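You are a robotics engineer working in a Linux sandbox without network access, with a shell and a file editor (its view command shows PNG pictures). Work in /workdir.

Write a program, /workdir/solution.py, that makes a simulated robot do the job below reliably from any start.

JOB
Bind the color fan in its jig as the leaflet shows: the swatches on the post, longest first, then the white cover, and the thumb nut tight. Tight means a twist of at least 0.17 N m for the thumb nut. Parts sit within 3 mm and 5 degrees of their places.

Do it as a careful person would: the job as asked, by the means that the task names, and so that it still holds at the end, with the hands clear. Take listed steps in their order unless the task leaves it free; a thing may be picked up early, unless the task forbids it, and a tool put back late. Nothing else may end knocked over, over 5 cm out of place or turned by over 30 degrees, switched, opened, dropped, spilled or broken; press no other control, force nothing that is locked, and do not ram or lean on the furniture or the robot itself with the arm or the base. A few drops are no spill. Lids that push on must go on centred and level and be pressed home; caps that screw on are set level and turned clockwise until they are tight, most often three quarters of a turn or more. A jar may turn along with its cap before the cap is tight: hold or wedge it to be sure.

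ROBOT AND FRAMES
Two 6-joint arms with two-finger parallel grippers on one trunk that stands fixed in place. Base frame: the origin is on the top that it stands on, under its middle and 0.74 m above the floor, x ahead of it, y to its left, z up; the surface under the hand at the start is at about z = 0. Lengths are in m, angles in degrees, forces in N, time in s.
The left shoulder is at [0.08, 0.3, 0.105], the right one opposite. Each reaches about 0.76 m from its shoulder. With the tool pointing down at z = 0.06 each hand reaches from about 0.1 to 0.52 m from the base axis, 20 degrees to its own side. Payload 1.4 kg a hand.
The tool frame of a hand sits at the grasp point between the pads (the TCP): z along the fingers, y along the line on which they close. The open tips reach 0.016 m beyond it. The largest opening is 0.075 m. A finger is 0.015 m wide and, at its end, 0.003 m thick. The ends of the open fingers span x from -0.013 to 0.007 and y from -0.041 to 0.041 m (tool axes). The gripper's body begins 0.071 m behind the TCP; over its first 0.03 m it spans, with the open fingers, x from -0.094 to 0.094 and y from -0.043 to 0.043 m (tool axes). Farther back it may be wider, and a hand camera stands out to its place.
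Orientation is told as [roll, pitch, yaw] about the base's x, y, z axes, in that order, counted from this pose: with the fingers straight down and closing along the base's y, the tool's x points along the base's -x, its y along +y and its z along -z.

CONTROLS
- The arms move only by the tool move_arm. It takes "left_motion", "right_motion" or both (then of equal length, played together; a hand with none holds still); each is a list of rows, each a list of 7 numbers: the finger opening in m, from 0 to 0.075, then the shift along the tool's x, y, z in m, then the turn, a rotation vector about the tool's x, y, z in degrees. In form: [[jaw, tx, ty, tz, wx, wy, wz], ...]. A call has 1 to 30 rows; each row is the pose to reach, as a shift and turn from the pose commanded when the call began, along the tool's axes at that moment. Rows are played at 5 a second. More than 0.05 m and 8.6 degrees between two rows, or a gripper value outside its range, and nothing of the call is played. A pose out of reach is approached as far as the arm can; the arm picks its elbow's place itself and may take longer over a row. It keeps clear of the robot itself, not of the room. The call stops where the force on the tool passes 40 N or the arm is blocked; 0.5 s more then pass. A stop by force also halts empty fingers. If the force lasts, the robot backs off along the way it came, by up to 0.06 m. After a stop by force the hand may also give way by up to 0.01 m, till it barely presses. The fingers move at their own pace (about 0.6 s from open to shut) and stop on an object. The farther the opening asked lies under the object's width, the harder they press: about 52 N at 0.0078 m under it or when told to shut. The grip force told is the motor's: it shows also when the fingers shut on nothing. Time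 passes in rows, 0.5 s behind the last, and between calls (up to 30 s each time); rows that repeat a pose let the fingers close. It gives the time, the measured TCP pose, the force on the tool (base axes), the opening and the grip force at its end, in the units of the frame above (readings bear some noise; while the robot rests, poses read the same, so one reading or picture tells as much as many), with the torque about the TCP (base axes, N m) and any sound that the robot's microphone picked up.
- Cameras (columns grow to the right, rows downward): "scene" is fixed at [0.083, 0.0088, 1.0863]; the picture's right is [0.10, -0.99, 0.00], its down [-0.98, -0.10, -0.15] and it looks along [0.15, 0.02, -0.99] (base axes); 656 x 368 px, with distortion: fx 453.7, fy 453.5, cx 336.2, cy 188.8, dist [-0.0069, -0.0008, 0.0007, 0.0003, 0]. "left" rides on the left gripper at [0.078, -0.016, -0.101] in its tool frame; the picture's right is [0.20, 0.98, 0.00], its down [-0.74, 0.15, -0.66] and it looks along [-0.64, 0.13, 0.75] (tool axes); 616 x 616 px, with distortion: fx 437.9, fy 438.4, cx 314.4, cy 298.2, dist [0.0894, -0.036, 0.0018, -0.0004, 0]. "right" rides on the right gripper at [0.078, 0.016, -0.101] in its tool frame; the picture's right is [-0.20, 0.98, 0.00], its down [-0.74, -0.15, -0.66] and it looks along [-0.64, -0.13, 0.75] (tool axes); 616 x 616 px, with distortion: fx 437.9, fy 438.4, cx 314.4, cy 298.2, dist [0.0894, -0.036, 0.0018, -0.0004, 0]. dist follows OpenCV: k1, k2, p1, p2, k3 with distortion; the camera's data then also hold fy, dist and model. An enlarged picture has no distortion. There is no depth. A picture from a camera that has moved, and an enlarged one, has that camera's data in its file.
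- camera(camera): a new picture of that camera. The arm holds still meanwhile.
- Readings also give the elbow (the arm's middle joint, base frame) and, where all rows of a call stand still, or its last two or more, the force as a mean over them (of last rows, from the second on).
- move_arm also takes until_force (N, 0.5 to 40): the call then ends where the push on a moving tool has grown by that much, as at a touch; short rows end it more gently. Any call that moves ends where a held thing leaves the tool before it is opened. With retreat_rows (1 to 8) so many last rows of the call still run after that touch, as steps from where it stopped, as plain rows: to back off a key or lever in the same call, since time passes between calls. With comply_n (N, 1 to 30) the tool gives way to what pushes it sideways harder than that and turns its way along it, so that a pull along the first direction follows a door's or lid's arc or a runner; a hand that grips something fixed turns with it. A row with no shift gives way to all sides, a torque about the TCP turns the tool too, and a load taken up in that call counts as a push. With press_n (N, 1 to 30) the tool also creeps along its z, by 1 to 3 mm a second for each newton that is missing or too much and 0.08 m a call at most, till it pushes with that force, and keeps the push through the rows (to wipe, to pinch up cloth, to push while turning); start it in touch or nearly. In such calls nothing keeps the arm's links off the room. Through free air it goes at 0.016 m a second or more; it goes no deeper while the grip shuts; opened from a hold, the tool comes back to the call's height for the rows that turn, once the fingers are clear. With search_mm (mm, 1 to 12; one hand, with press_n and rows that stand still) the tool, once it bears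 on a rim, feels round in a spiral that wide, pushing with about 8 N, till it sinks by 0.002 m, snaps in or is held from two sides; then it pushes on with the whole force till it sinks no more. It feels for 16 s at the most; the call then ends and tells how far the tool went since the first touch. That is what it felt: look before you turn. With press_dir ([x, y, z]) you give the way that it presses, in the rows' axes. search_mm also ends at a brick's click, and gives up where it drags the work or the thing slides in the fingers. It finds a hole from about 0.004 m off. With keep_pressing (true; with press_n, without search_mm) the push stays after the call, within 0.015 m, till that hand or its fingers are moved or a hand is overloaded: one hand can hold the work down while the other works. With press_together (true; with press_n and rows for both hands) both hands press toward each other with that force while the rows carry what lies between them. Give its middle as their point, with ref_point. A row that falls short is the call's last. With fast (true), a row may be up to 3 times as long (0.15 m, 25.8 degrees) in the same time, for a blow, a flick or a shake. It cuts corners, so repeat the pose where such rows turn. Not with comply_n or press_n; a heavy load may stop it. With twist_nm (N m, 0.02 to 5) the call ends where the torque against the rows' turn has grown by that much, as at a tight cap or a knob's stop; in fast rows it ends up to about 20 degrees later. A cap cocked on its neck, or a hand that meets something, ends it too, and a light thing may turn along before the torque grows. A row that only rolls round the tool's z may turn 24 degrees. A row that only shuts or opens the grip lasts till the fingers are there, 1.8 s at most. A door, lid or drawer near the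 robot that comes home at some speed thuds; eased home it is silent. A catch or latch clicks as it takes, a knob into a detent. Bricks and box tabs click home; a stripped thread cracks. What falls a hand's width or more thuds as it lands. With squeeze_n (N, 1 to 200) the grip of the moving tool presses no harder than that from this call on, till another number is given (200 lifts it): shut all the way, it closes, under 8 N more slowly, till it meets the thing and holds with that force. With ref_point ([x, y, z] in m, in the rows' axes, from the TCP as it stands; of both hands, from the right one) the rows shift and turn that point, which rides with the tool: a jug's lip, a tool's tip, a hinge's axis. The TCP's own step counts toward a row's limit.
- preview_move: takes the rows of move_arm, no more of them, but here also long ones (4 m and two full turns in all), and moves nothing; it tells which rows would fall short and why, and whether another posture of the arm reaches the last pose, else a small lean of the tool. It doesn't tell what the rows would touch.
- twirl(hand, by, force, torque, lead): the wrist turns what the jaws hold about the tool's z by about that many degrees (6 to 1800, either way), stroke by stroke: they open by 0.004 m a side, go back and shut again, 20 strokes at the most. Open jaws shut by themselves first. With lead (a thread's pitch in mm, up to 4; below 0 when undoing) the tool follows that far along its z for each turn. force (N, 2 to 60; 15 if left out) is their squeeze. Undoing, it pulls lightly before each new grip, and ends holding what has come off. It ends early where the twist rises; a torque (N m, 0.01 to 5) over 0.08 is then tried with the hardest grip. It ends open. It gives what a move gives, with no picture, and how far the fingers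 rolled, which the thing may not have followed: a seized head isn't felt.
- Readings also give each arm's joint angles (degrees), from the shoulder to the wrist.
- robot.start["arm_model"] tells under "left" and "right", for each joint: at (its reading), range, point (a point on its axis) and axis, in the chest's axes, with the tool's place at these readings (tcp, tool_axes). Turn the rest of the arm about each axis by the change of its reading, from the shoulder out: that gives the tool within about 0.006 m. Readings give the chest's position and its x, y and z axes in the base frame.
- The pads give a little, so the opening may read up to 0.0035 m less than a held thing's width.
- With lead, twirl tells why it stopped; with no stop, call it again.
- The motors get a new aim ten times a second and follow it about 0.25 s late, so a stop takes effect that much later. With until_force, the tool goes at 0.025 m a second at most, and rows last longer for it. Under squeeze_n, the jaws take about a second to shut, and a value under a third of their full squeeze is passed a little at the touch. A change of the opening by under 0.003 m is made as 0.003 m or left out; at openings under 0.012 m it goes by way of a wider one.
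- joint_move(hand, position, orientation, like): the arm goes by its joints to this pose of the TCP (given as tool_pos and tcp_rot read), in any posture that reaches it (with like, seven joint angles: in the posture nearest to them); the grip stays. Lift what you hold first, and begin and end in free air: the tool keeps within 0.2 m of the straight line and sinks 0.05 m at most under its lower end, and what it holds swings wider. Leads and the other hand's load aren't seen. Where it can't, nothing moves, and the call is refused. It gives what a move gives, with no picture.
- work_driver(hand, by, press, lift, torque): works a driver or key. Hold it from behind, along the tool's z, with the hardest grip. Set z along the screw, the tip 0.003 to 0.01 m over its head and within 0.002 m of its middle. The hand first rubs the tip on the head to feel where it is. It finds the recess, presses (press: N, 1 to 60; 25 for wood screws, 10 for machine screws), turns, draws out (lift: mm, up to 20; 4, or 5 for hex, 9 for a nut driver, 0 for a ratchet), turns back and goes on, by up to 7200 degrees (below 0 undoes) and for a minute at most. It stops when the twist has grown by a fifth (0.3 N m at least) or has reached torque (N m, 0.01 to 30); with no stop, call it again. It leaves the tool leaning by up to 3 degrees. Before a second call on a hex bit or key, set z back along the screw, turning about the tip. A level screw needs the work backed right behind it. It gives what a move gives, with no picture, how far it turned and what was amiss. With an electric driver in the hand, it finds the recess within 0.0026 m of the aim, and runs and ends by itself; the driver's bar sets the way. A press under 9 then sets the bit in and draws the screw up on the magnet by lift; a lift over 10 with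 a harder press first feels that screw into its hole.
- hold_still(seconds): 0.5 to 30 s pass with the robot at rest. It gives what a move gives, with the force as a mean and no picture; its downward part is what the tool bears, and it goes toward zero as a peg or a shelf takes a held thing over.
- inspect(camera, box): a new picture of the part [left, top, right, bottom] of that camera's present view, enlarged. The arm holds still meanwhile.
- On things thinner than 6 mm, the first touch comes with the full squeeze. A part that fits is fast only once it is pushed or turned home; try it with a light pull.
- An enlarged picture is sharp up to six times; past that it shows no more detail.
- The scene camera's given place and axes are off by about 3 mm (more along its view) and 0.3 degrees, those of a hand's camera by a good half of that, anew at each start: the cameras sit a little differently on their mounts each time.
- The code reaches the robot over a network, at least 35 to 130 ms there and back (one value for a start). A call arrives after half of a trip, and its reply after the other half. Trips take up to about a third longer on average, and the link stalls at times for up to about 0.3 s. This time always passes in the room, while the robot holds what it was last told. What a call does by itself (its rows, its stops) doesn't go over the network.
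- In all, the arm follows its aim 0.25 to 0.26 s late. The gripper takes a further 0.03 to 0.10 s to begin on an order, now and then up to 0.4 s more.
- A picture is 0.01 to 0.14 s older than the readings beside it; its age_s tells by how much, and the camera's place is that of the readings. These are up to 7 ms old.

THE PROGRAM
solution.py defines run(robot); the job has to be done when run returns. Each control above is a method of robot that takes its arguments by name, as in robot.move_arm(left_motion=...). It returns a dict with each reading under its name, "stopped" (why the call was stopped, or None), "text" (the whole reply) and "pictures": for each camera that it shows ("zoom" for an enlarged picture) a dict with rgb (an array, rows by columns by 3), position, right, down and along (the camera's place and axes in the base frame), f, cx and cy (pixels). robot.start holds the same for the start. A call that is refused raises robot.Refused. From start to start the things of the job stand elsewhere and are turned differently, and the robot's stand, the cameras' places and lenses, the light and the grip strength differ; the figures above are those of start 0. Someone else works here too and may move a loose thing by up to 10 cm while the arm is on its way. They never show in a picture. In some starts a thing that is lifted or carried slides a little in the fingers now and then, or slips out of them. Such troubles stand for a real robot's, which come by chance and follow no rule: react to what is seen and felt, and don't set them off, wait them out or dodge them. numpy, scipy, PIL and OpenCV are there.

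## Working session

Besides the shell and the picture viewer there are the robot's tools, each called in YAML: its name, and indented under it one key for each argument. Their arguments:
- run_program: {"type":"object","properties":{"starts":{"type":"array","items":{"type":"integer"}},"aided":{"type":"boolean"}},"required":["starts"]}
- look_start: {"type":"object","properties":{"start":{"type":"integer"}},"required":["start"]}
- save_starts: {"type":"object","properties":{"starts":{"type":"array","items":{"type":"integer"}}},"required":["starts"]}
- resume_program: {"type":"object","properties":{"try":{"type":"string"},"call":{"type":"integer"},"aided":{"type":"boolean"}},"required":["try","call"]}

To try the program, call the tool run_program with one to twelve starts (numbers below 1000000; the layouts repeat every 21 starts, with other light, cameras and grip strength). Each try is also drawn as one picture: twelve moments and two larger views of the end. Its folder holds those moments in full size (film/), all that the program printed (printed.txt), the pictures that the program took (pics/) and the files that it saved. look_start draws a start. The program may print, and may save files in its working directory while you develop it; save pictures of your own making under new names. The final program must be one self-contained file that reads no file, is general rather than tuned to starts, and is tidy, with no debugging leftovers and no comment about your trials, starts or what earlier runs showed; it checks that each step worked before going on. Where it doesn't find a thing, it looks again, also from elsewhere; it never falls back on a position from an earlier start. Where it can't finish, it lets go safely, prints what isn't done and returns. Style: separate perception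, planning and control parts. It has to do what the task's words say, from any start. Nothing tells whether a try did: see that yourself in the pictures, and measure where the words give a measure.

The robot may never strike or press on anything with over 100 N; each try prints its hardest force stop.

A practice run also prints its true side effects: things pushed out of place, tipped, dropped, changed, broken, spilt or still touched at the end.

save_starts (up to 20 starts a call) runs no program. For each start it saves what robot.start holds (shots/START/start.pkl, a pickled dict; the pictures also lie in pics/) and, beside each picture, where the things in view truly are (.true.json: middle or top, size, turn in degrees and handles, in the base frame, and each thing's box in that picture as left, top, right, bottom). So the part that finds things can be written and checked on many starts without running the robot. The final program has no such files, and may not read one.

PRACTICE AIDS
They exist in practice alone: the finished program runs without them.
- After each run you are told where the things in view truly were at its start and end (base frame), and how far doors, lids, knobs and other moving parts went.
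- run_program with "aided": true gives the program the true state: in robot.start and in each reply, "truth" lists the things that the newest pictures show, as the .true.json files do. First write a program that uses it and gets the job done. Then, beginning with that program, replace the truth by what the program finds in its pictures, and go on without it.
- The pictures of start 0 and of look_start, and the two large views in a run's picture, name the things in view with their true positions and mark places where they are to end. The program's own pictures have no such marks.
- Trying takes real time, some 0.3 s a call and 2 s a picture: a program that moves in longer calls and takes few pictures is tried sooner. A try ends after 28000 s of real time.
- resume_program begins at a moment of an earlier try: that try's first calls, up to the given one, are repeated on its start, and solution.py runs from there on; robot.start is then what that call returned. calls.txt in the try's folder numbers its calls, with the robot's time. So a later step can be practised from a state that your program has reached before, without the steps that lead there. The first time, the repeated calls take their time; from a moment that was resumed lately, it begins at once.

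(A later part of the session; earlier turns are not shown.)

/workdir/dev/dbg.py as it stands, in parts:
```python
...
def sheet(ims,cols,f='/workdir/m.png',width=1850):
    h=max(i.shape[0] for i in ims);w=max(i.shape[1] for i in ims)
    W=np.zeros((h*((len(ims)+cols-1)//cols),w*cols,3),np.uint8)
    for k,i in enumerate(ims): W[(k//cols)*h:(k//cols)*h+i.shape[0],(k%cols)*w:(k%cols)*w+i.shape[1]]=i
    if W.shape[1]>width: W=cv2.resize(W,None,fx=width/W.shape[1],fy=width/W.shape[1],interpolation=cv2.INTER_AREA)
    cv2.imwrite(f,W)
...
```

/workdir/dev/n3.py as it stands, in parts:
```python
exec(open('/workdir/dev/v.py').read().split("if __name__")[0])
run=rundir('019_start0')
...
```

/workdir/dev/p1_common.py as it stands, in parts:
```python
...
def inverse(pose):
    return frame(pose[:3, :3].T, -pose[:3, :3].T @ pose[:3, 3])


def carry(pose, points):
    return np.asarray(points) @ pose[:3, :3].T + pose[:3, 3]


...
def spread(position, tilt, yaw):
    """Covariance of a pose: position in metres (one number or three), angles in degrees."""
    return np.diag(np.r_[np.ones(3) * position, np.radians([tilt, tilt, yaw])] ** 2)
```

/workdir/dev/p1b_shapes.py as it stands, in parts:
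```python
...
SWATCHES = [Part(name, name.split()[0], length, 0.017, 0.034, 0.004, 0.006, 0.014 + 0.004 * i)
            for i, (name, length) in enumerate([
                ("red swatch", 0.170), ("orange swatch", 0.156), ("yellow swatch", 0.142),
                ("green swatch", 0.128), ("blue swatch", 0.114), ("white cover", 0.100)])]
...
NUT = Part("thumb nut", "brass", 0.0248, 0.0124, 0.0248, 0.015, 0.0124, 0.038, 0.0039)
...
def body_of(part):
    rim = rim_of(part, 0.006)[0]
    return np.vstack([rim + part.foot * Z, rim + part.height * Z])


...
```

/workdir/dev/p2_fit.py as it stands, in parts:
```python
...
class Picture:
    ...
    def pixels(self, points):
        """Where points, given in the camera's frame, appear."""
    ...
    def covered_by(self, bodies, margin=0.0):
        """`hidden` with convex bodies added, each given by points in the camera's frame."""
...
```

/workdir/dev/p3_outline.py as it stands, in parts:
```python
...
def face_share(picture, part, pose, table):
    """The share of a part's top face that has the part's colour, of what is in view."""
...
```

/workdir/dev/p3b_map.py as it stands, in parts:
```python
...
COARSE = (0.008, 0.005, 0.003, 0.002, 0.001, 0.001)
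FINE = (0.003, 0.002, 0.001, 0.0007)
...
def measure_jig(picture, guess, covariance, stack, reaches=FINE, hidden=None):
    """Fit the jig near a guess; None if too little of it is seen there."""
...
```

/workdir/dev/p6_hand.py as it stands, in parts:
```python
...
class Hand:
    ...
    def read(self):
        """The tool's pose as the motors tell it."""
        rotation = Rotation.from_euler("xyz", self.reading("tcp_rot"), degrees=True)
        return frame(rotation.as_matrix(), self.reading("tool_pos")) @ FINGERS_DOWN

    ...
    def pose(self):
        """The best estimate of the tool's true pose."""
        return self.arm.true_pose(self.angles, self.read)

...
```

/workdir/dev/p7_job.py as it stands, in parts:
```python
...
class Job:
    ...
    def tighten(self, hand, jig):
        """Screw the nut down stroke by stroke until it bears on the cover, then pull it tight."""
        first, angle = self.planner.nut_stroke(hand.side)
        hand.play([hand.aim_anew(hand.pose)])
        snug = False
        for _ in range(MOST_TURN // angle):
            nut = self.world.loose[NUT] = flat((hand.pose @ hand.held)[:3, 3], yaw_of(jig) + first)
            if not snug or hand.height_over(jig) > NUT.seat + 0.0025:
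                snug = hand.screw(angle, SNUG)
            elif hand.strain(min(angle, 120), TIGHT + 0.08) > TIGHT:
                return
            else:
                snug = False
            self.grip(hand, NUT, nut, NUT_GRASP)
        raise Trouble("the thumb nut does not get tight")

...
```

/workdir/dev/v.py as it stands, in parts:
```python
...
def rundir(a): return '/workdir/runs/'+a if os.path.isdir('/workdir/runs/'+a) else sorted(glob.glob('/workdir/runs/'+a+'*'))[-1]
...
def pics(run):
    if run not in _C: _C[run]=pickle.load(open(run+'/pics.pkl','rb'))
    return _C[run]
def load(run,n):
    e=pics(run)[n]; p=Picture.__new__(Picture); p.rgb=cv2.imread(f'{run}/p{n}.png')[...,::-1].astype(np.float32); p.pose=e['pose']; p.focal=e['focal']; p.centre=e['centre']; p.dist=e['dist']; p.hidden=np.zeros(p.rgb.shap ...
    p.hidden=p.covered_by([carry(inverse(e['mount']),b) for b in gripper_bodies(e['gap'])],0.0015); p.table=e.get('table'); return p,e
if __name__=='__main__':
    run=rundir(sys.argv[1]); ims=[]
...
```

View /workdir/m.png

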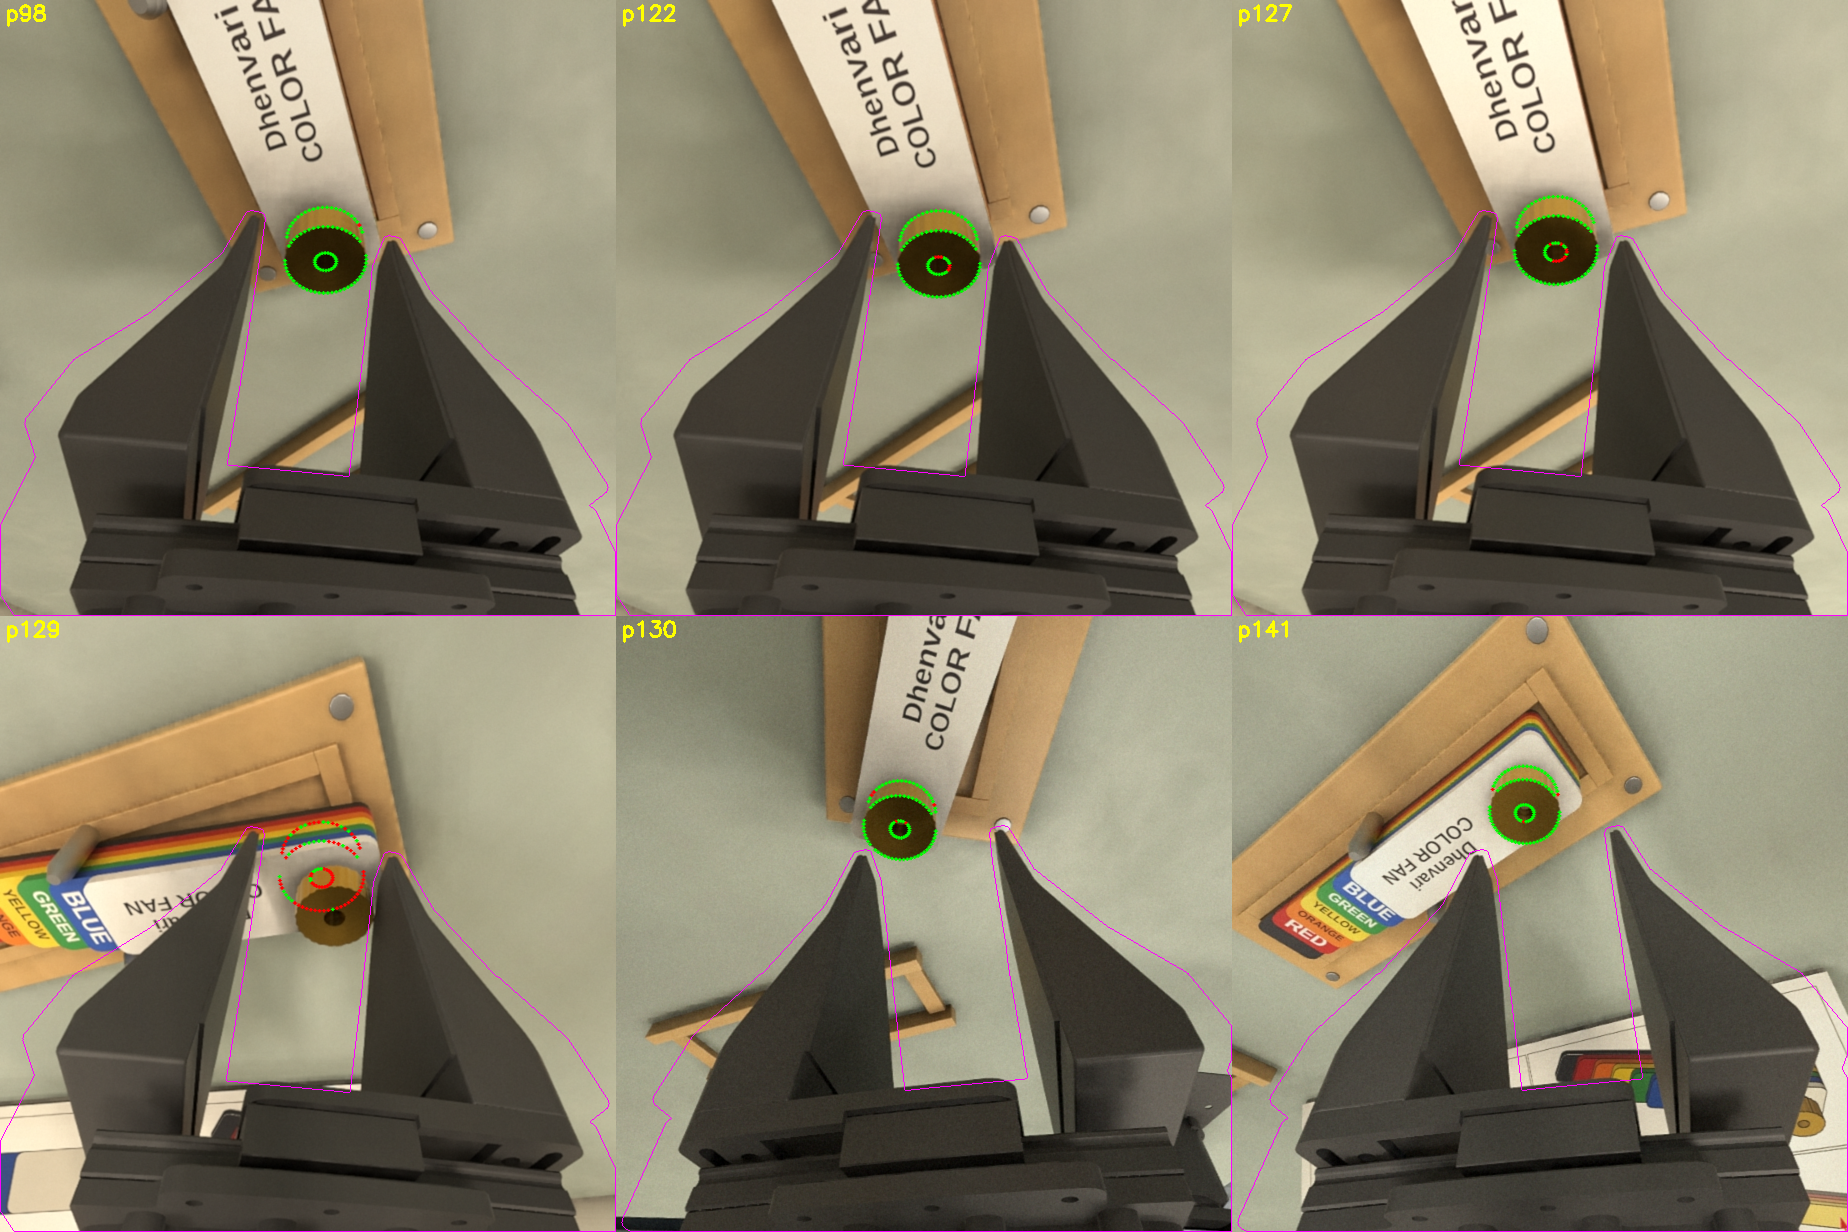

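```bash
cd /workdir; sed -n '160,200p' runs/023_start1/log.txt | cut -c1-120; cat dev/c.sh; dev/c.sh 023_start1 375 402
```

```text
 #348 screw 90 met False free [0.1]
 follow (314 -16 40.1 y60.0 l0.5) tips [-0.6 -1.   6.2] p101 0.99 br 20/20 en 36/36 ho 23/24 si 20/20
 follow (313 -16 39.7 y60.0 l0.7) tips [-0.1  1.1  4.3] p102 1.00 br 20/20 en 36/36 ho 24/24 si 20/20
 gripped z 39.8
 #357 screw 90 met False free [0.08]
 follow (312 -16 39.5 y60.0 l0.5) tips [-0.1 -0.1  3.6] p103 1.00 br 20/20 en 36/36 ho 24/24 si 20/20
 gripped z 38.8
 #364 screw 90 met False free [0.1]
 follow (312 -17 38.8 y60.0 l0.7) tips [-0.  -0.3  4.5] p104 1.00 br 20/20 en 36/36 ho 24/24 si 20/20
 gripped z 39.0
 #371 screw 90 met False free [0.08]
 follow (312 -16 38.8 y60.0 l0.5) tips [0.5 0.1 5.7] p105 1.00 br 19/19 en 36/36 ho 24/24 si 20/20
 follow (312 -17 39.0 y60.0 l0.7) tips [0.6 0.1 4.3] p106 1.00 br 19/19 en 36/36 ho 24/24 si 20/20
 gripped z 38.5
 #380 screw 90 met False free [0.08]
 follow (313 -17 39.0 y60.0 l0.6) tips [-0.1  1.4  1.3] p107 0.99 br 20/20 en 36/36 ho 23/24 si 20/20
 follow (313 -17 38.6 y60.0 l0.6) tips [-0.5  0.3  3.7] p108 1.00 br 20/20 en 36/36 ho 24/24 si 20/20
 gripped z 38.7
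 #389 screw 90 met False free [0.07]
 follow (312 -17 38.4 y60.0 l0.4) tips [ 0.  -1.6  5.4] p109 0.98 br 19/19 en 35/36 ho 23/24 si 20/20
 follow (312 -17 39.1 y60.0 l0.7) tips [0.5 0.1 1.7] p110 0.99 br 20/20 en 35/36 ho 24/24 si 20/20
 follow (312 -17 38.7 y60.0 l0.8) tips [0.5 0.4 2.7] p111 0.99 br 20/20 en 36/36 ho 23/24 si 20/20
 gripped z 38.9
 #400 screw 90 met False free [0.08]
 follow (313 -15 41.6 y60.0 l0.6) tips [-1.1 -0.6  3.6] p112 0.99 br 20/20 en 36/36 ho 23/24 si 20/20
 gripped z 41.7
 #407 screw 90 met False free [0.09]
 follow (314 -15 41.5 y60.0 l0.6) tips [-2.1  0.2  4.6] p113 0.99 br 20/20 en 36/36 ho 23/24 si 20/20
 follow (314 -15 41.6 y60.0 l0.8) tips [-1.8  0.8  3.3] p114 1.00 br 20/20 en 36/36 ho 24/24 si 20/20
 gripped z 41.6
 #416 screw 90 met False free [0.08]
 follow (313 -13 41.1 y60.0 l0.6) tips [-2.6 -1.3  4.4] p115 1.00 br 20/20 en 36/36 ho 24/24 si 20/20
 follow (313 -14 41.4 y60.0 l0.9) tips [-1.1  0.4  1.4] p116 0.95 br 20/20 en 36/36 ho 19/24 si 20/20
 follow (313 -13 41.7 y60.0 l1.0) tips [-0.5  0.6  3.2] p117 0.94 br 20/20 en 36/36 ho 18/24 si 20/20
 gripped z 42.0
 #427 screw 90 met False free [0.08]
 follow (312 -9 41.1 y60.0 l0.7) tips [-1.7 -3.6  6. ] p118 0.96 br 19/19 en 36/36 ho 20/24 si 14/14
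 follow (313 -9 41.2 y60.0 l0.8) tips [-0.7  0.3  1.1] p119 0.98 br 19/19 en 36/36 ho 22/24 si 20/20
 follow (313 -9 41.4 y60.0 l1.0) tips [-0.5  0.   4.2] p120 1.00 br 20/20 en 36/36 ho 24/24 si 20/20
 gripped z 41.5
 #438 screw 90 met False free [0.06]
#!/bin/bash
# usage: c.sh run first last
sed -n "$2,$3p" /workdir/runs/$1/calls.log | sed -e 's/stopped in row/ROW/g; s/ (the readings are from after the stop)//; s/; the commanded pose is now the measured one//g; s/^ *[0-9.]* //; s/move_arm //; s/ T \[[^]]*\]//' | cut -c1-${4:-260}
375 518.5 l 3x jaw 0 [0.0, 0.0, 0.0] [0.0, 0.0, 0.0]  -> [319.3, -24.5, 61.5] [-0.3, 1.2, 62.7] F [0.4, 0.8, -0.7] q [45.1, 28.7, 83.2, 67.4, 88.9, 107.8] 23.7 52.6  
376 519.5 l 2x jaw 0 [-0.2, 0.1, 9.0] [-0.0, -0.0, 0.0]  -> [318.9, -25.0, 61.1] [-0.5, 1.3, 62.6] F [2.9, -3.8, 5.7] q [45.2, 28.5, 83.6, 67.0, 88.9, 107.8] 23.7 52.8  
377 523.5 l 13x jaw 0 [2.3, 2.4, -0.5] [-0.9, 0.2, 90.0] {'twist_nm': 0.12} -> [316.1, -27.0, 60.8] [-1.2, -0.3, -26.5] F [-2.1, 3.5, 2.5] q [49.2, 43.0, 60.0, 76.2, 89.0, 22.7] 23.7 53.2  
378 524.3 l 1x jaw 0 [0.0, -0.1, -9.0] [0.0, 0.0, 0.0]  -> [316.6, -27.2, 62.0] [-1.0, 0.2, -26.5] F [-1.8, 2.7, 0.4] q [49.1, 43.7, 58.6, 77.4, 89.0, 22.6] 23.7 53.0  
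379 525.7 l 3x jaw 41 [0.0, 0.0, 0.0] [0.0, 0.0, 0.0]  -> [316.3, -26.2, 59.7] [-1.1, 0.3, -26.7] F [0.3, -0.3, -0.4] q [49.1, 43.6, 59.3, 76.9, 88.9, 22.4] 40.7 0.1  
380 528.2 l 10x jaw 41 [-2.4, 2.3, 0.5] [0.9, -0.2, -90.0] {'fast': True} -> [318.8, -24.2, 59.0] [-0.3, 1.3, 62.6] F [1.6, -1.0, 0.5] q [45.1, 28.7, 83.8, 66.8, 88.9, 107.7] 40.7 0.1  
381 camera {'camera': 'left'}
382 529.1 l 1x jaw 41 [-0.0, -1.1, -2.6] [0.1, -0.0, -0.1]  -> [319.1, -25.1, 61.1] [-0.4, 1.3, 62.5] F [-2.1, 1.6, -1.0] q [45.2, 28.7, 83.3, 67.2, 88.9, 107.8] 40.7 0.0  
383 camera {'camera': 'left'}
384 530.7 l 3x jaw 0 [0.0, 0.0, 0.0] [0.0, 0.0, 0.0]  -> [319.4, -24.6, 61.1] [-0.3, 1.3, 62.8] F [-1.9, 1.5, 0.9] q [45.1, 28.7, 83.3, 67.3, 88.9, 107.9] 23.7 52.6  
385 531.7 l 2x jaw 0 [-0.2, 0.1, 9.0] [-0.0, -0.0, -0.0]  -> [319.4, -24.7, 60.6] [-0.5, 1.4, 62.8] F [0.7, -1.6, 5.8] q [45.1, 28.5, 83.7, 66.9, 88.9, 107.9] 23.7 52.8  
386 535.7 l 13x jaw 0 [1.2, 3.4, -0.5] [-1.1, 0.2, 90.0] {'twist_nm': 0.12} -> [316.0, -25.9, 61.0] [-1.3, 0.0, -26.6] F [-4.5, 5.1, -0.5] q [49.0, 43.0, 60.1, 76.4, 88.8, 22.5] 23.7 52.7  
387 536.4 l 1x jaw 0 [0.1, -0.1, -9.0] [0.0, 0.0, 0.0]  -> [315.5, -26.0, 61.6] [-1.1, 0.5, -26.6] F [-5.0, 6.4, -2.5] q [49.1, 43.7, 58.8, 77.5, 88.8, 22.5] 23.7 52.7  
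388 538.2 l 3x jaw 41 [0.0, 0.0, 0.0] [0.0, 0.0, 0.0]  -> [316.0, -26.5, 60.6] [-1.3, 0.4, -26.5] F [2.3, -1.5, 0.0] q [49.0, 43.6, 59.1, 77.1, 88.7, 22.5] 40.7 0.1  
389 540.8 l 10x jaw 41 [-3.4, 1.2, 0.4] [1.1, -0.2, -90.0] {'fast': True} -> [320.7, -25.8, 62.6] [-0.2, 1.2, 62.8] F [0.5, -0.1, -0.4] q [45.1, 29.2, 82.2, 68.0, 89.0, 108.0] 40.7 0.1  
390 camera {'camera': 'left'}
391 541.7 l 1x jaw 41 [-0.0, 1.3, 1.5] [0.1, -0.0, 0.1]  -> [319.2, -25.1, 59.6] [-0.3, 1.1, 62.6] F [6.4, -6.4, 1.3] q [45.3, 28.9, 83.3, 67.2, 89.0, 107.9] 40.7 0.1  
392 camera {'camera': 'left'}
393 542.6 l 1x jaw 41 [0.4, 0.0, -2.2] [0.1, 0.2, -0.1]  -> [318.9, -24.7, 60.1] [-0.3, 1.2, 62.7] F [-2.0, 3.0, -2.6] q [45.2, 28.8, 83.4, 67.2, 89.0, 108.0] 40.7 0.1  
394 camera {'camera': 'left'}
395 544.2 l 3x jaw 0 [0.0, 0.0, 0.0] [0.0, 0.0, 0.0]  -> [319.1, -24.7, 60.4] [-0.3, 1.2, 62.7] F [1.1, -0.2, -0.2] q [45.2, 28.8, 83.3, 67.2, 89.0, 108.0] 23.7 52.6  
396 545.2 l 2x jaw 0 [-0.2, 0.1, 9.0] [-0.0, -0.0, 0.0]  -> [318.5, -24.9, 60.1] [-0.8, 1.4, 62.7] F [1.8, -1.8, 2.8] q [45.3, 28.2, 84.3, 66.3, 89.0, 108.0] 23.7 52.5  
397 548.7 l 13x jaw 0 [2.2, 2.6, -0.5] [-0.9, 0.2, 90.0] {'twist_nm': 0.12} -> [316.1, -26.5, 60.0] [-1.5, -0.3, -26.4] F [-5.7, 6.5, 0.3] q [49.1, 42.8, 60.6, 75.8, 88.8, 22.6] 23.7 53.1  
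398 549.5 l 1x jaw 0 [-0.0, -0.2, -9.0] [0.0, 0.0, 0.0]  -> [316.3, -25.5, 65.0] [-1.4, -0.2, -26.5] F [-3.7, 3.9, -2.4] q [49.0, 42.7, 59.6, 76.9, 88.8, 22.5] 23.7 53.3  
399 551.7 l 3x jaw 41 [0.0, 0.0, 0.0] [0.0, 0.0, 0.0]  -> [316.6, -25.9, 64.2] [-1.5, -0.3, -26.4] F [0.0, -0.3, 0.2] q [48.9, 42.7, 59.8, 76.6, 88.8, 22.6] 40.7 0.0  
400 554.3 l 10x jaw 41 [-2.6, 2.2, 0.5] [0.9, -0.2, -90.0] {'fast': True} -> [319.6, -24.7, 63.9] [-0.7, 1.4, 63.0] F [-2.8, 3.0, -0.1] q [45.2, 28.3, 83.2, 67.4, 88.9, 108.2] 40.7 0.0  
401 camera {'camera': 'left'}
402 555.8 l 3x jaw 0 [0.0, 0.0, 0.0] [0.0, 0.0, 0.0]  -> [319.1, -24.9, 64.0] [-0.6, 1.3, 62.9] F [-1.5, 0.3, 0.7] q [45.3, 28.3, 83.2, 67.4, 88.9, 108.2] 23.7 52.7  
```

```bash
cd /workdir; grep -h "SEATED.*thumb" runs/02[0-3]*/log.txt | cut -c1-120; cat > dev/s2.py <<'E'
import sys,re
sys.argv=sys.argv
exec(open('/workdir/dev/v.py').read().split("if __name__")[0])
from multiprocessing import Pool
def one(name):
    run='/workdir/runs/'+name; L=open(run+'/log.txt').read()
    if 'TIGHTEN' not in L: return name+' -'
    t=L[L.index('TIGHTEN'):]; ns=[int(n) for n in re.findall(r'follow .* p(\d+) .*\n gripped',t)]
    n0=int(re.findall(r'post .*\| p(\d+)',L[:L.index('TIGHTEN')])[-1]); jig=dict(pics(run)[n0]['fits'])['jig']; out=[]
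    for n in ns:
        p,e=load(run,n); nut=dict(e['fits'])['thumb nut']
        hid=p.covered_by([carry(inverse(p.pose)@nut,body_of(NUT))],0.001)
        f=measure_jig(p,jig,spread(0.0015,0.7,0.7),SWATCHES,FINE,hid) or measure_jig(p,jig,spread(0.005,2,2),SWATCHES,COARSE,hid)
        if f is None: out.append('None'); continue
        jig=f.pose; out.append('(%.1f %.1f %.1f)'%tuple((inverse(jig)@nut)[:3,3]*1e3))
    return name+' '+' '.join(out)
names=[os.path.basename(d) for d in sorted(glob.glob('/workdir/runs/02[23]_*'))]
with Pool(6) as P:
    for r in P.map(one,names): print(r)
E
nproc; time python dev/s2.py
```

```text
 SEATED True thumb nut [ -0.06   0.13  -0.84 | -0.14 -0.45 -0.01] p93 0.94 br 19/19 en 36/36 ho 20/24 si 18/20 t=524
 SEATED True thumb nut [ -0.26   0.28  -0.04 | -0.34 -0.45 -0.03] p105 0.96 br 18/18 en 34/36 ho 23/24 si 19/20 t=587
 SEATED True thumb nut [ -0.21   0.23  -0.47 | -0.21  0.12  0.00] p40 0.92 br 19/19 en 36/36 ho 18/24 si 18/20 t=261
 SEATED True thumb nut [  0.01  -0.07  -0.90 |  0.15  0.44 -0.00] p102 0.92 br 19/19 en 36/36 ho 17/24 si 19/20 t=571
 SEATED True thumb nut [ -0.17   0.35  -0.42 |  0.06  0.20  0.00] p28 0.91 br 19/19 en 36/36 ho 16/24 si 19/20 t=255
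 SEATED True thumb nut [ -0.25   0.19   0.03 | -0.16 -0.43  0.01] p136 0.93 br 19/19 en 36/36 ho 20/24 si 17/20 t=645
 SEATED True thumb nut [ -0.04   0.11  -0.10 | -0.28 -0.58 -0.00] p122 0.95 br 19/19 en 35/36 ho 21/24 si 19/20 t=583
 SEATED True thumb nut [ -0.22   0.27  -1.14 |  0.15 -0.82 -0.00] p108 0.96 br 18/18 en 36/36 ho 23/24 si 17/20 t=571
 SEATED True thumb nut [ -0.40   0.18  -0.85 |  0.36 -0.87 -0.03] p96 0.93 br 19/19 en 35/36 ho 19/24 si 19/20 t=564
 SEATED True thumb nut [ -0.22   0.21  -0.59 | -0.19 -0.72 -0.01] p102 0.93 br 19/19 en 36/36 ho 17/24 si 20/20 t=593
 SEATED True thumb nut [ -0.15   0.14  -0.76 |  0.13 -0.28  0.00] p103 0.89 br 18/18 en 34/36 ho 15/24 si 20/20 t=545
 SEATED True thumb nut [ -0.08   0.21  -0.89 |  0.05 -0.09  0.00] p115 0.94 br 19/19 en 36/36 ho 19/24 si 19/20 t=584
 SEATED True thumb nut [ -0.28   0.34  -0.41 | -0.07 -0.82 -0.00] p113 0.92 br 19/19 en 36/36 ho 17/24 si 19/20 t=551
 SEATED True thumb nut [ -0.11   0.13  -0.92 |  0.01 -0.60  0.00] p114 0.92 br 19/19 en 34/36 ho 18/24 si 20/20 t=536
 SEATED True thumb nut [  1.38   0.32  -1.61 | -0.08  1.92  0.01] p150 0.82 br 18/18 en 26/36 ho 20/24 si 16/20 t=789
 SEATED True thumb nut [  0.40  -0.44   0.32 |  0.38  0.64 -0.00] p109 0.88 br 18/18 en 34/36 ho 18/24 si 16/20 t=549
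 SEATED True thumb nut [  0.38  -0.45   0.26 |  0.36  0.83 -0.00] p101 0.93 br 18/18 en 33/36 ho 20/24 si 20/20 t=503
 SEATED True thumb nut [ -0.27  -0.32  -0.71 |  0.42 -0.22  0.00] p104 0.92 br 18/18 en 35/36 ho 20/24 si 17/20 t=601
2
022_start11 (-0.7 0.2 43.1) (-0.9 0.0 42.4) (-0.5 -0.3 42.2) (-0.8 -0.4 41.5) (-0.6 -0.1 41.2) (-0.8 -0.4 40.5) (-0.7 -0.5 40.1) (-0.7 -0.5 39.7) (-0.7 -0.4 39.3) (-0.7 -0.6 38.8) (-0.5 -0.4 38.3) (-0.5 -0.2 37.7)
022_start12 (-0.6 0.2 43.0) (-0.7 0.4 42.6) (-0.7 0.3 42.0) (-0.8 0.1 41.5) (-0.6 0.4 41.1) (-0.8 0.3 40.6) (-0.6 0.4 40.1) (-0.8 0.2 39.6) (-0.7 0.4 39.1) (-0.8 0.3 38.6) (-0.7 0.3 38.2) (-0.6 -0.2 37.6) (-0.7 -0.5 37.6)
022_start15 (-0.9 0.0 42.5) (-1.0 -0.3 42.0) (-0.9 -0.3 41.6) (-0.8 -0.4 41.2) (-1.0 -0.3 40.5) (-1.0 -0.4 40.0) (-0.9 -0.5 39.6) (-1.0 -0.5 38.9) (-0.9 -0.4 38.6) (-1.0 -0.6 38.0) (-1.0 -0.5 37.5) (-0.8 -0.4 37.1) (-0.8 -0.5 36.9) (-0.2 -0.4 36.9)
022_start16 (-0.7 0.0 42.5) (-0.9 -0.1 42.0) (-0.6 -0.3 41.4) (-0.4 -0.3 40.9) (-0.2 -0.4 40.4) (-0.9 -0.4 39.8) (-0.9 -0.1 39.5) (-0.9 -0.5 38.9) (-0.8 -0.1 38.5) (-0.9 -0.2 38.0) (-0.7 -0.2 37.6) (-0.1 -0.4 36.8)
022_start2 (-0.4 -0.3 43.0) (-0.7 0.2 42.4) (-0.7 -0.5 42.0) (-0.7 -0.4 41.4) (-0.5 0.1 41.0) (-0.8 0.1 40.3) (-0.7 -0.4 40.0) (-0.9 -0.5 39.4) (-0.7 -0.5 38.9) (-0.8 -0.5 38.4) (-0.7 -0.5 38.0) (-0.5 -0.2 37.4)
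022_start4 (-0.8 -0.4 42.8) (-0.7 -0.4 42.5) (-0.7 -0.5 41.8) (-0.7 -0.5 41.3) (-0.8 -0.4 40.8) (-0.5 -0.1 40.3) (-0.7 -0.1 39.9) (-0.3 0.4 39.4) (-0.7 -0.3 39.0) (-0.8 -0.4 38.4) (-0.8 -0.4 37.9) (-0.6 -0.1 37.4) (-0.3 -0.3 37.4)
022_start5 -
022_start6 (-0.7 -0.4 43.0) (-0.6 -0.5 42.4) (-0.7 -0.4 42.0) (-0.8 -0.5 41.4) (-0.6 -0.4 40.9) (-0.3 -0.4 40.5) (-0.1 -0.4 40.1) (-0.5 -0.5 39.3) (-0.7 -0.4 39.0) (-0.8 -0.5 38.5) (-0.7 -0.4 38.0) (-0.6 0.1 37.3) (0.0 -0.4 37.3)
022_start8 (-0.7 -0.0 43.0) (-0.7 -0.3 42.4) (-0.8 -0.0 41.9) (-0.8 -0.4 41.4) (-0.7 -0.4 41.1) (-0.7 -0.5 40.5) (-0.7 -0.2 39.9) (-0.7 -0.5 39.4) (-0.7 -0.5 39.0) (-0.9 -0.5 38.3) (-0.7 -0.3 38.0) (-0.5 -0.4 37.4)
022_start9 (-0.8 0.4 42.5) (-0.5 0.6 42.0) (-1.0 0.0 41.5) (-1.0 0.5 41.0) (-0.9 0.6 40.5) (-1.1 -0.1 40.0) (-1.0 0.5 39.5) (-0.9 0.4 39.2) (-1.0 -0.3 38.6) (-1.1 -0.3 38.0) (-0.9 -0.4 37.6) (-0.9 0.3 37.1) (-0.5 -0.3 37.1)
023_start1 (-0.8 0.2 42.8) (-0.9 0.5 42.7) (-0.7 0.5 42.5) (-0.9 0.5 42.1) (-1.0 0.4 41.8) (-0.6 0.5 41.6) (-0.9 0.5 41.5) (-1.1 0.5 41.1) (-0.6 -0.2 41.0) (-0.7 0.4 40.7) (-0.8 -0.0 40.6) (-1.0 -0.1 40.1) (-0.9 0.1 40.0) (-1.0 -0.3 39.7) (-0.8 -0.2 39.4) (-1.0 0.1 39.2) (-0.6 0.3 39.0) (-0.6 0.3 38.8) (-1.5 -0.1 42.0) (-2.3 0.8 41.9) (-3.7 0.1 41.6) (-8.0 0.2 41.5) (-9.4 0.0 41.1) (-10.5 0.6 40.7) (-10.8 1.1 40.6) (-12.5 11.5 40.9) (2.1 -0.4 38.6) (3.8 -0.4 38.8) (2.2 0.1 37.8)
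023_start11 (-0.2 -0.2 43.1) (-0.7 -0.0 42.6) (-0.8 -0.1 42.1) (-0.7 -0.2 41.6) (-0.7 0.2 41.1) (-0.8 0.1 40.6) (-0.6 0.0 40.2) (-0.7 -0.1 39.6) (-0.7 -0.5 39.2) (-0.6 -0.2 38.6) (-0.7 -0.2 38.2) (-0.6 -0.0 37.6) (-0.4 -0.4 37.4) (-0.2 -0.0 38.0)
023_start14 -
023_start18 (-0.6 0.1 43.1) (-0.7 0.3 42.6) (-0.7 0.1 42.0) (-0.7 0.3 41.6) (-0.7 -0.0 41.1) (-0.6 -0.0 40.6) (-0.7 0.3 40.1) (-0.7 0.1 39.6) (-0.6 -0.2 39.1) (-0.8 0.0 38.6) (-0.7 -0.5 38.2) (-0.7 0.1 37.6) (-0.5 -0.4 37.6) (-0.0 0.2 38.1)
023_start5 -
023_start8 (-0.7 0.1 42.9) (-0.8 -0.5 42.4) (-0.7 -0.2 42.0) (-0.7 -0.5 41.4) (0.0 -0.0 40.9) (-0.7 -0.0 40.5) (-0.3 -0.2 39.9) (-0.5 -0.5 39.5) (-0.5 -0.1 39.0) (-0.8 -0.2 38.4) (-0.6 -0.5 38.1) (-0.6 -0.4 37.4) (-0.6 -0.2 37.5)
real	0m5.033s
user	0m9.415s
sys	0m0.268s
```

```bash
cd /workdir; sed -n '/PLAN thumb/,$p' runs/023_start5/log.txt | cut -c1-150 | grep -v "^   !" | head -48; python dev/v.py 023_start5 76 77 78 79 80 81
```

```text
#234 PLAN thumb nut right x0 h-20 p45 r0 d-3.9 (320 0 0.0 y-60.0 l0.0)
 locate p77 (708 -209 -0.5 y-0.0 l0.4) 0.98 br 20/22 en 18/18 ho 24/24 si 19/19
Trouble: the thumb nut is not where it was a moment ago.
#241 PLAN thumb nut right x0 h-20 p45 r0 d-3.9 (320 0 0.0 y-60.0 l0.0)
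 locate p79 (708 -208 1.4 y0.0 l0.4) 0.97 br 20/22 en 18/18 ho 24/24 si 16/16
 follow (707 -208 -0.8 y0.0 l0.3) tips [ 1.9 -0.2 36.1] p80 0.96 br 21/22 en 33/36 ho 24/24 si 20/20
Trouble: the thumb nut is not where it was a moment ago.
#249 PLAN thumb nut right x0 h-20 p45 r0 d-3.9 (260 -30 0.0 y-30.0 l0.0)
 locate p82 (708 -208 1.0 y0.0 l0.3) 0.97 br 20/22 en 18/18 ho 24/24 si 15/15
 follow (707 -208 -0.5 y-0.0 l0.3) tips [ 0.7 -0.9 33.9] p83 0.97 br 21/22 en 34/36 ho 24/24 si 20/20
Trouble: the thumb nut is not where it was a moment ago.
#257 PLAN thumb nut right x0 h-20 p45 r0 d-3.9 (260 -30 0.0 y-30.0 l0.0)
 locate p85 (707 -207 -0.5 y-0.0 l0.1) 0.97 br 20/22 en 18/18 ho 24/24 si 12/12
Trouble: the thumb nut is not where it was a moment ago.
#263 PLAN thumb nut right x0 h-20 p45 r0 d-3.9 (260 -30 0.0 y-30.0 l0.0)
 locate p87 (708 -208 0.2 y-0.0 l0.1) 0.98 br 20/22 en 24/24 ho 24/24 si 20/20
 follow (708 -207 -0.3 y-0.0 l0.2) tips [ 1.1  0.3 37.8] p88 0.96 br 21/22 en 33/36 ho 24/24 si 20/20
Trouble: the thumb nut is not where it was a moment ago.
#271 PLAN thumb nut right x0 h-40 p45 r-10 d-1.0 (260 -30 0.0 y-60.0 l0.0)
 locate p90 (706 -208 -0.9 y-0.0 l0.2) 0.99 br 21/22 en 22/22 ho 24/24 si 13/13
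Trouble: the thumb nut is not where it was a moment ago.
#277 PLAN thumb nut right x0 h-20 p45 r0 d-3.9 (320 0 0.0 y-60.0 l0.0)
 locate p92 (707 -205 0.8 y-0.1 l0.1) 0.96 br 20/22 en 34/36 ho 24/24 si 20/20
 follow (707 -206 -1.3 y-0.0 l0.1) tips [ 1.9  0.7 37.5] p93 0.95 br 21/22 en 32/36 ho 24/24 si 20/20
Trouble: the thumb nut is not where it was a moment ago.
#285 PLAN thumb nut right x0 h-40 p45 r-10 d-1.0 (260 -30 0.0 y-60.0 l0.0)
 locate p95 (707 -208 -0.3 y-0.0 l0.1) 0.98 br 21/23 en 22/22 ho 24/24 si 13/13
Trouble: the thumb nut is not where it was a moment ago.
#291 PLAN thumb nut right x0 h-20 p45 r0 d-3.9 (320 0 0.0 y-60.0 l0.0)
 locate p97 (707 -206 -0.2 y-0.0 l0.1) 0.97 br 20/23 en 23/23 ho 24/24 si 20/20
 follow (707 -205 -1.1 y-0.0 l0.2) tips [ 1.5  0.  37.3] p98 0.97 br 21/22 en 34/36 ho 24/24 si 20/20
Trouble: the thumb nut is not where it was a moment ago.
#299 PLAN thumb nut right x0 h-10 p45 r10 d-1.0 (260 -30 0.0 y-30.0 l0.0)
 locate p100 (707 -209 -1.6 y-0.0 l0.1) 0.97 br 20/23 en 23/23 ho 24/24 si 19/19
 follow (707 -209 0.3 y-0.0 l0.3) tips [ 0.3  1.3 32.1] p101 0.92 br 21/23 en 30/36 ho 24/24 si 20/20
Trouble: the thumb nut is not where it was a moment ago.
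#307 PLAN thumb nut right x0 h0 p45 r10 d-1.0 (320 -210 0.0 y-60.0 l0.0)
 locate p103 (707 -205 0.7 y0.0 l0.1) 0.97 br 20/23 en 27/27 ho 24/24 si 20/20
#309 PLAN thumb nut right x0 h-40 p45 r-10 d-1.0 (260 -30 0.0 y-60.0 l0.0)
 locate p104 (707 -208 0.6 y-0.0 l0.1) 0.95 br 10/13 en 18/18 ho 24/24 si 11/11
Trouble: the thumb nut is not where it was a moment ago.
Not done: thumb nut.
real time 1799
```

View /workdir/m.png

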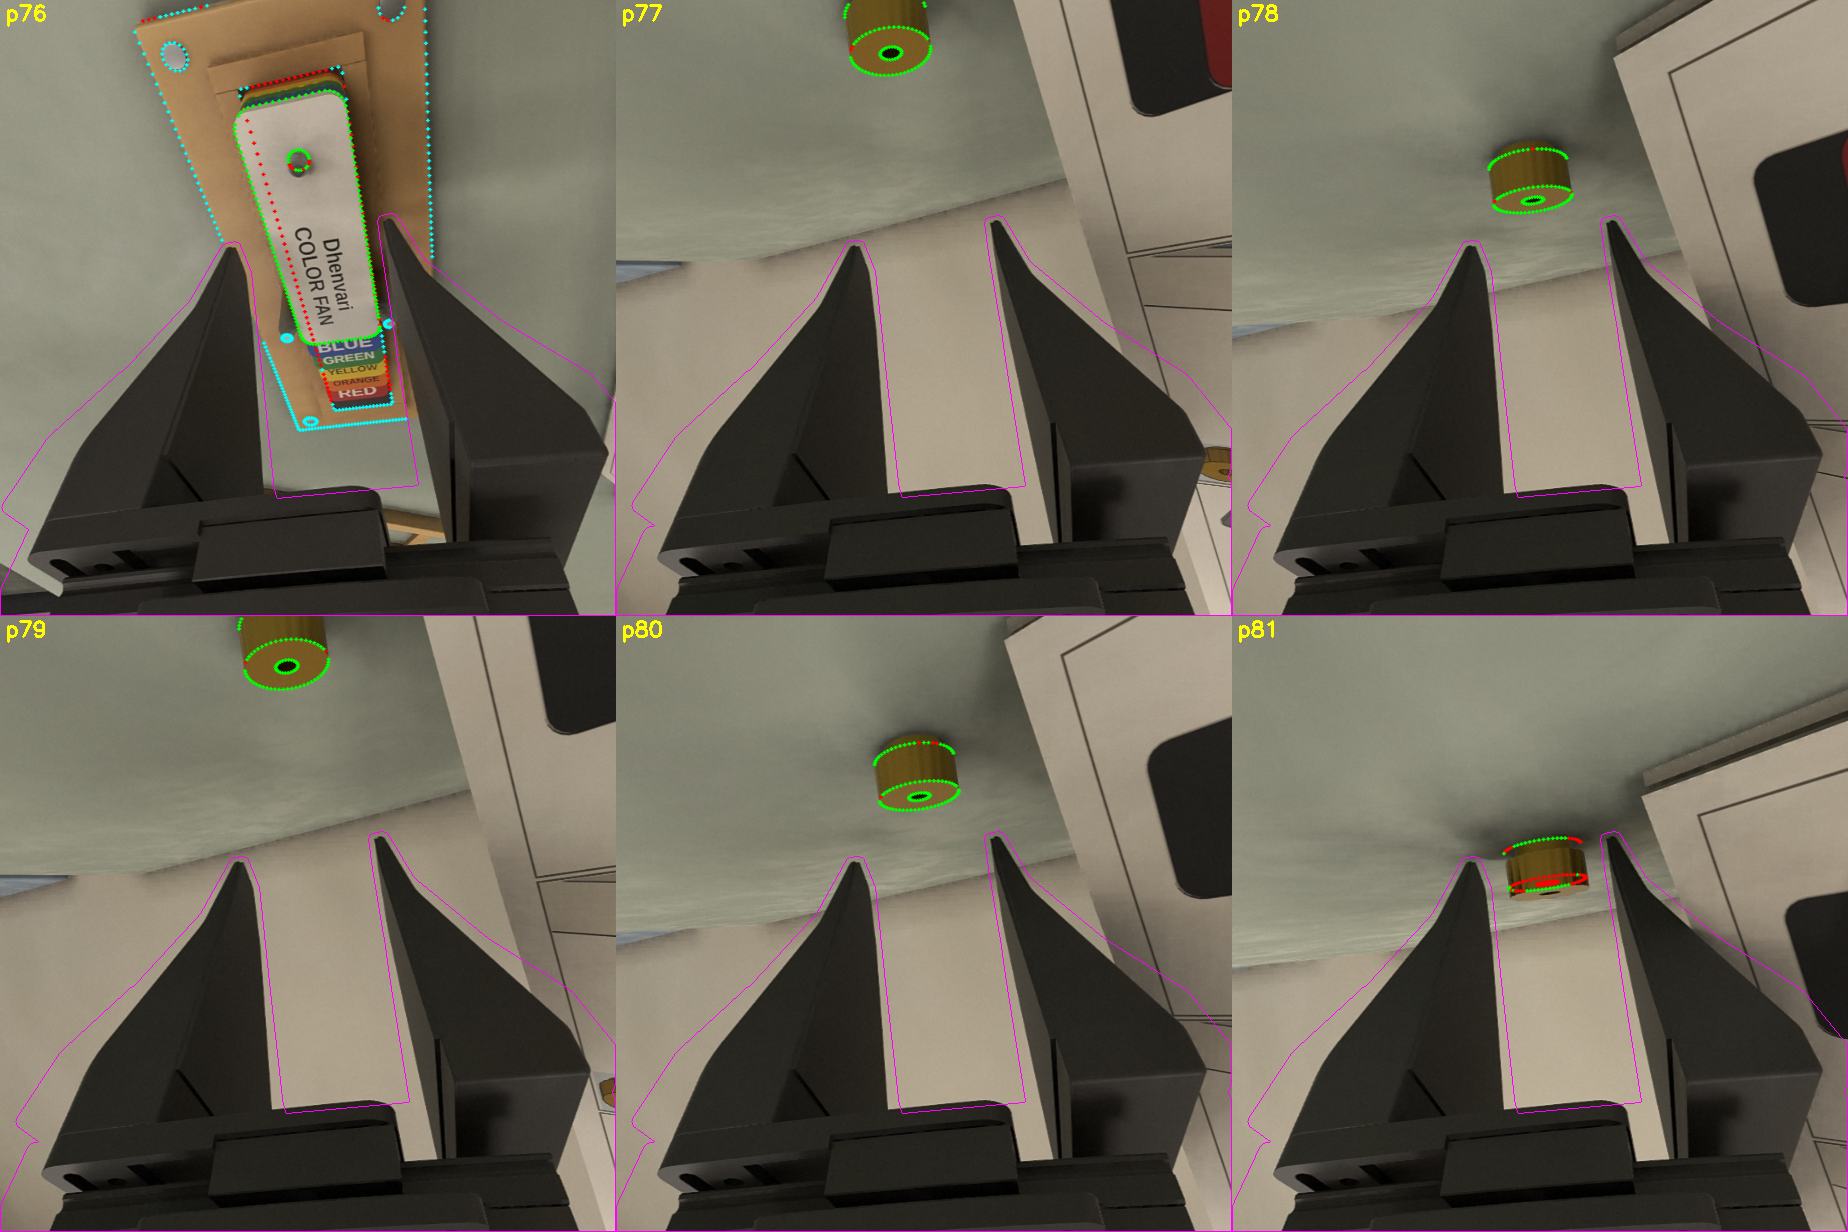

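```bash
cd /workdir; cat > dev/s3.py <<'E'
exec(open('/workdir/dev/v.py').read().split("if __name__")[0])
run=rundir('023_start5'); ims=[]
for n in (70,76,77,78,80,81,84,86,89,91):
    p,e=load(run,n); f=dict(e['fits']).get('thumb nut')
    if f is None: print(n,p.table_colour); continue
    print(n,p.table_colour,'face %.2f'%face_share(p,NUT,inverse(p.pose)@f,p.table_colour),(p.pose[:3,3]*1e3).round(),p.pose[:3,2].round(2))
    c=p.pixels(carry(inverse(p.pose)@f,0.008*Z)).astype(int); c=np.clip(c,70,540); ims.append(cv2.resize(p.rgb[c[1]-70:c[1]+70,c[0]-70:c[0]+70,::-1].astype(np.uint8),None,fx=3.2,fy=3.2,interpolation=cv2.INTER_CUBIC))
sheet(ims,4)
E
python dev/s3.py; grep -h "PLAN thumb" runs/02[0-3]*/log.txt | awk '{print $7,$8,$9}' | sort | uniq -c | sort -rn | head -30
```

```text
70 [129. 127. 111.]
76 [143. 142. 125.]
77 [142. 136. 118.] face 1.00 [ 573. -236.   92.] [ 0.98  0.22 -0.01]
78 [136. 134. 116.] face 0.50 [ 575. -237.   56.] [ 0.97  0.21 -0.07]
80 [138. 136. 118.] face 0.75 [ 576. -238.   60.] [ 0.98  0.21 -0.06]
81 [142. 141. 123.] face 1.00 [ 573. -238.   33.] [ 0.97  0.21 -0.08]
84 [124. 123. 107.] face 0.67 [ 574. -237.   38.] [ 0.97  0.21 -0.08]
86 [142. 140. 122.] face 0.43 [ 575. -237.   56.] [ 0.97  0.22 -0.07]
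89 [125. 125. 109.] face 0.76 [ 574. -239.   35.] [ 0.97  0.21 -0.08]
91 [135. 133. 115.] face 0.40 [ 593. -280.   54.] [ 0.85  0.53 -0.03]
     12 h0 p-0 r0
      7 h-20 p45 r0
      3 h80 p-0 r0
      3 h-40 p45 r-10
      2 h70 p-0 r0
      2 h-40 p-0 r0
      1 h160 p-0 r0
      1 h0 p45 r10
      1 h-80 p-0 r0
      1 h-70 p-0 r0
      1 h-50 p-0 r0
      1 h-30 p-0 r0
      1 h-130 p-0 r0
      1 h-120 p-0 r0
      1 h-10 p45 r10
```

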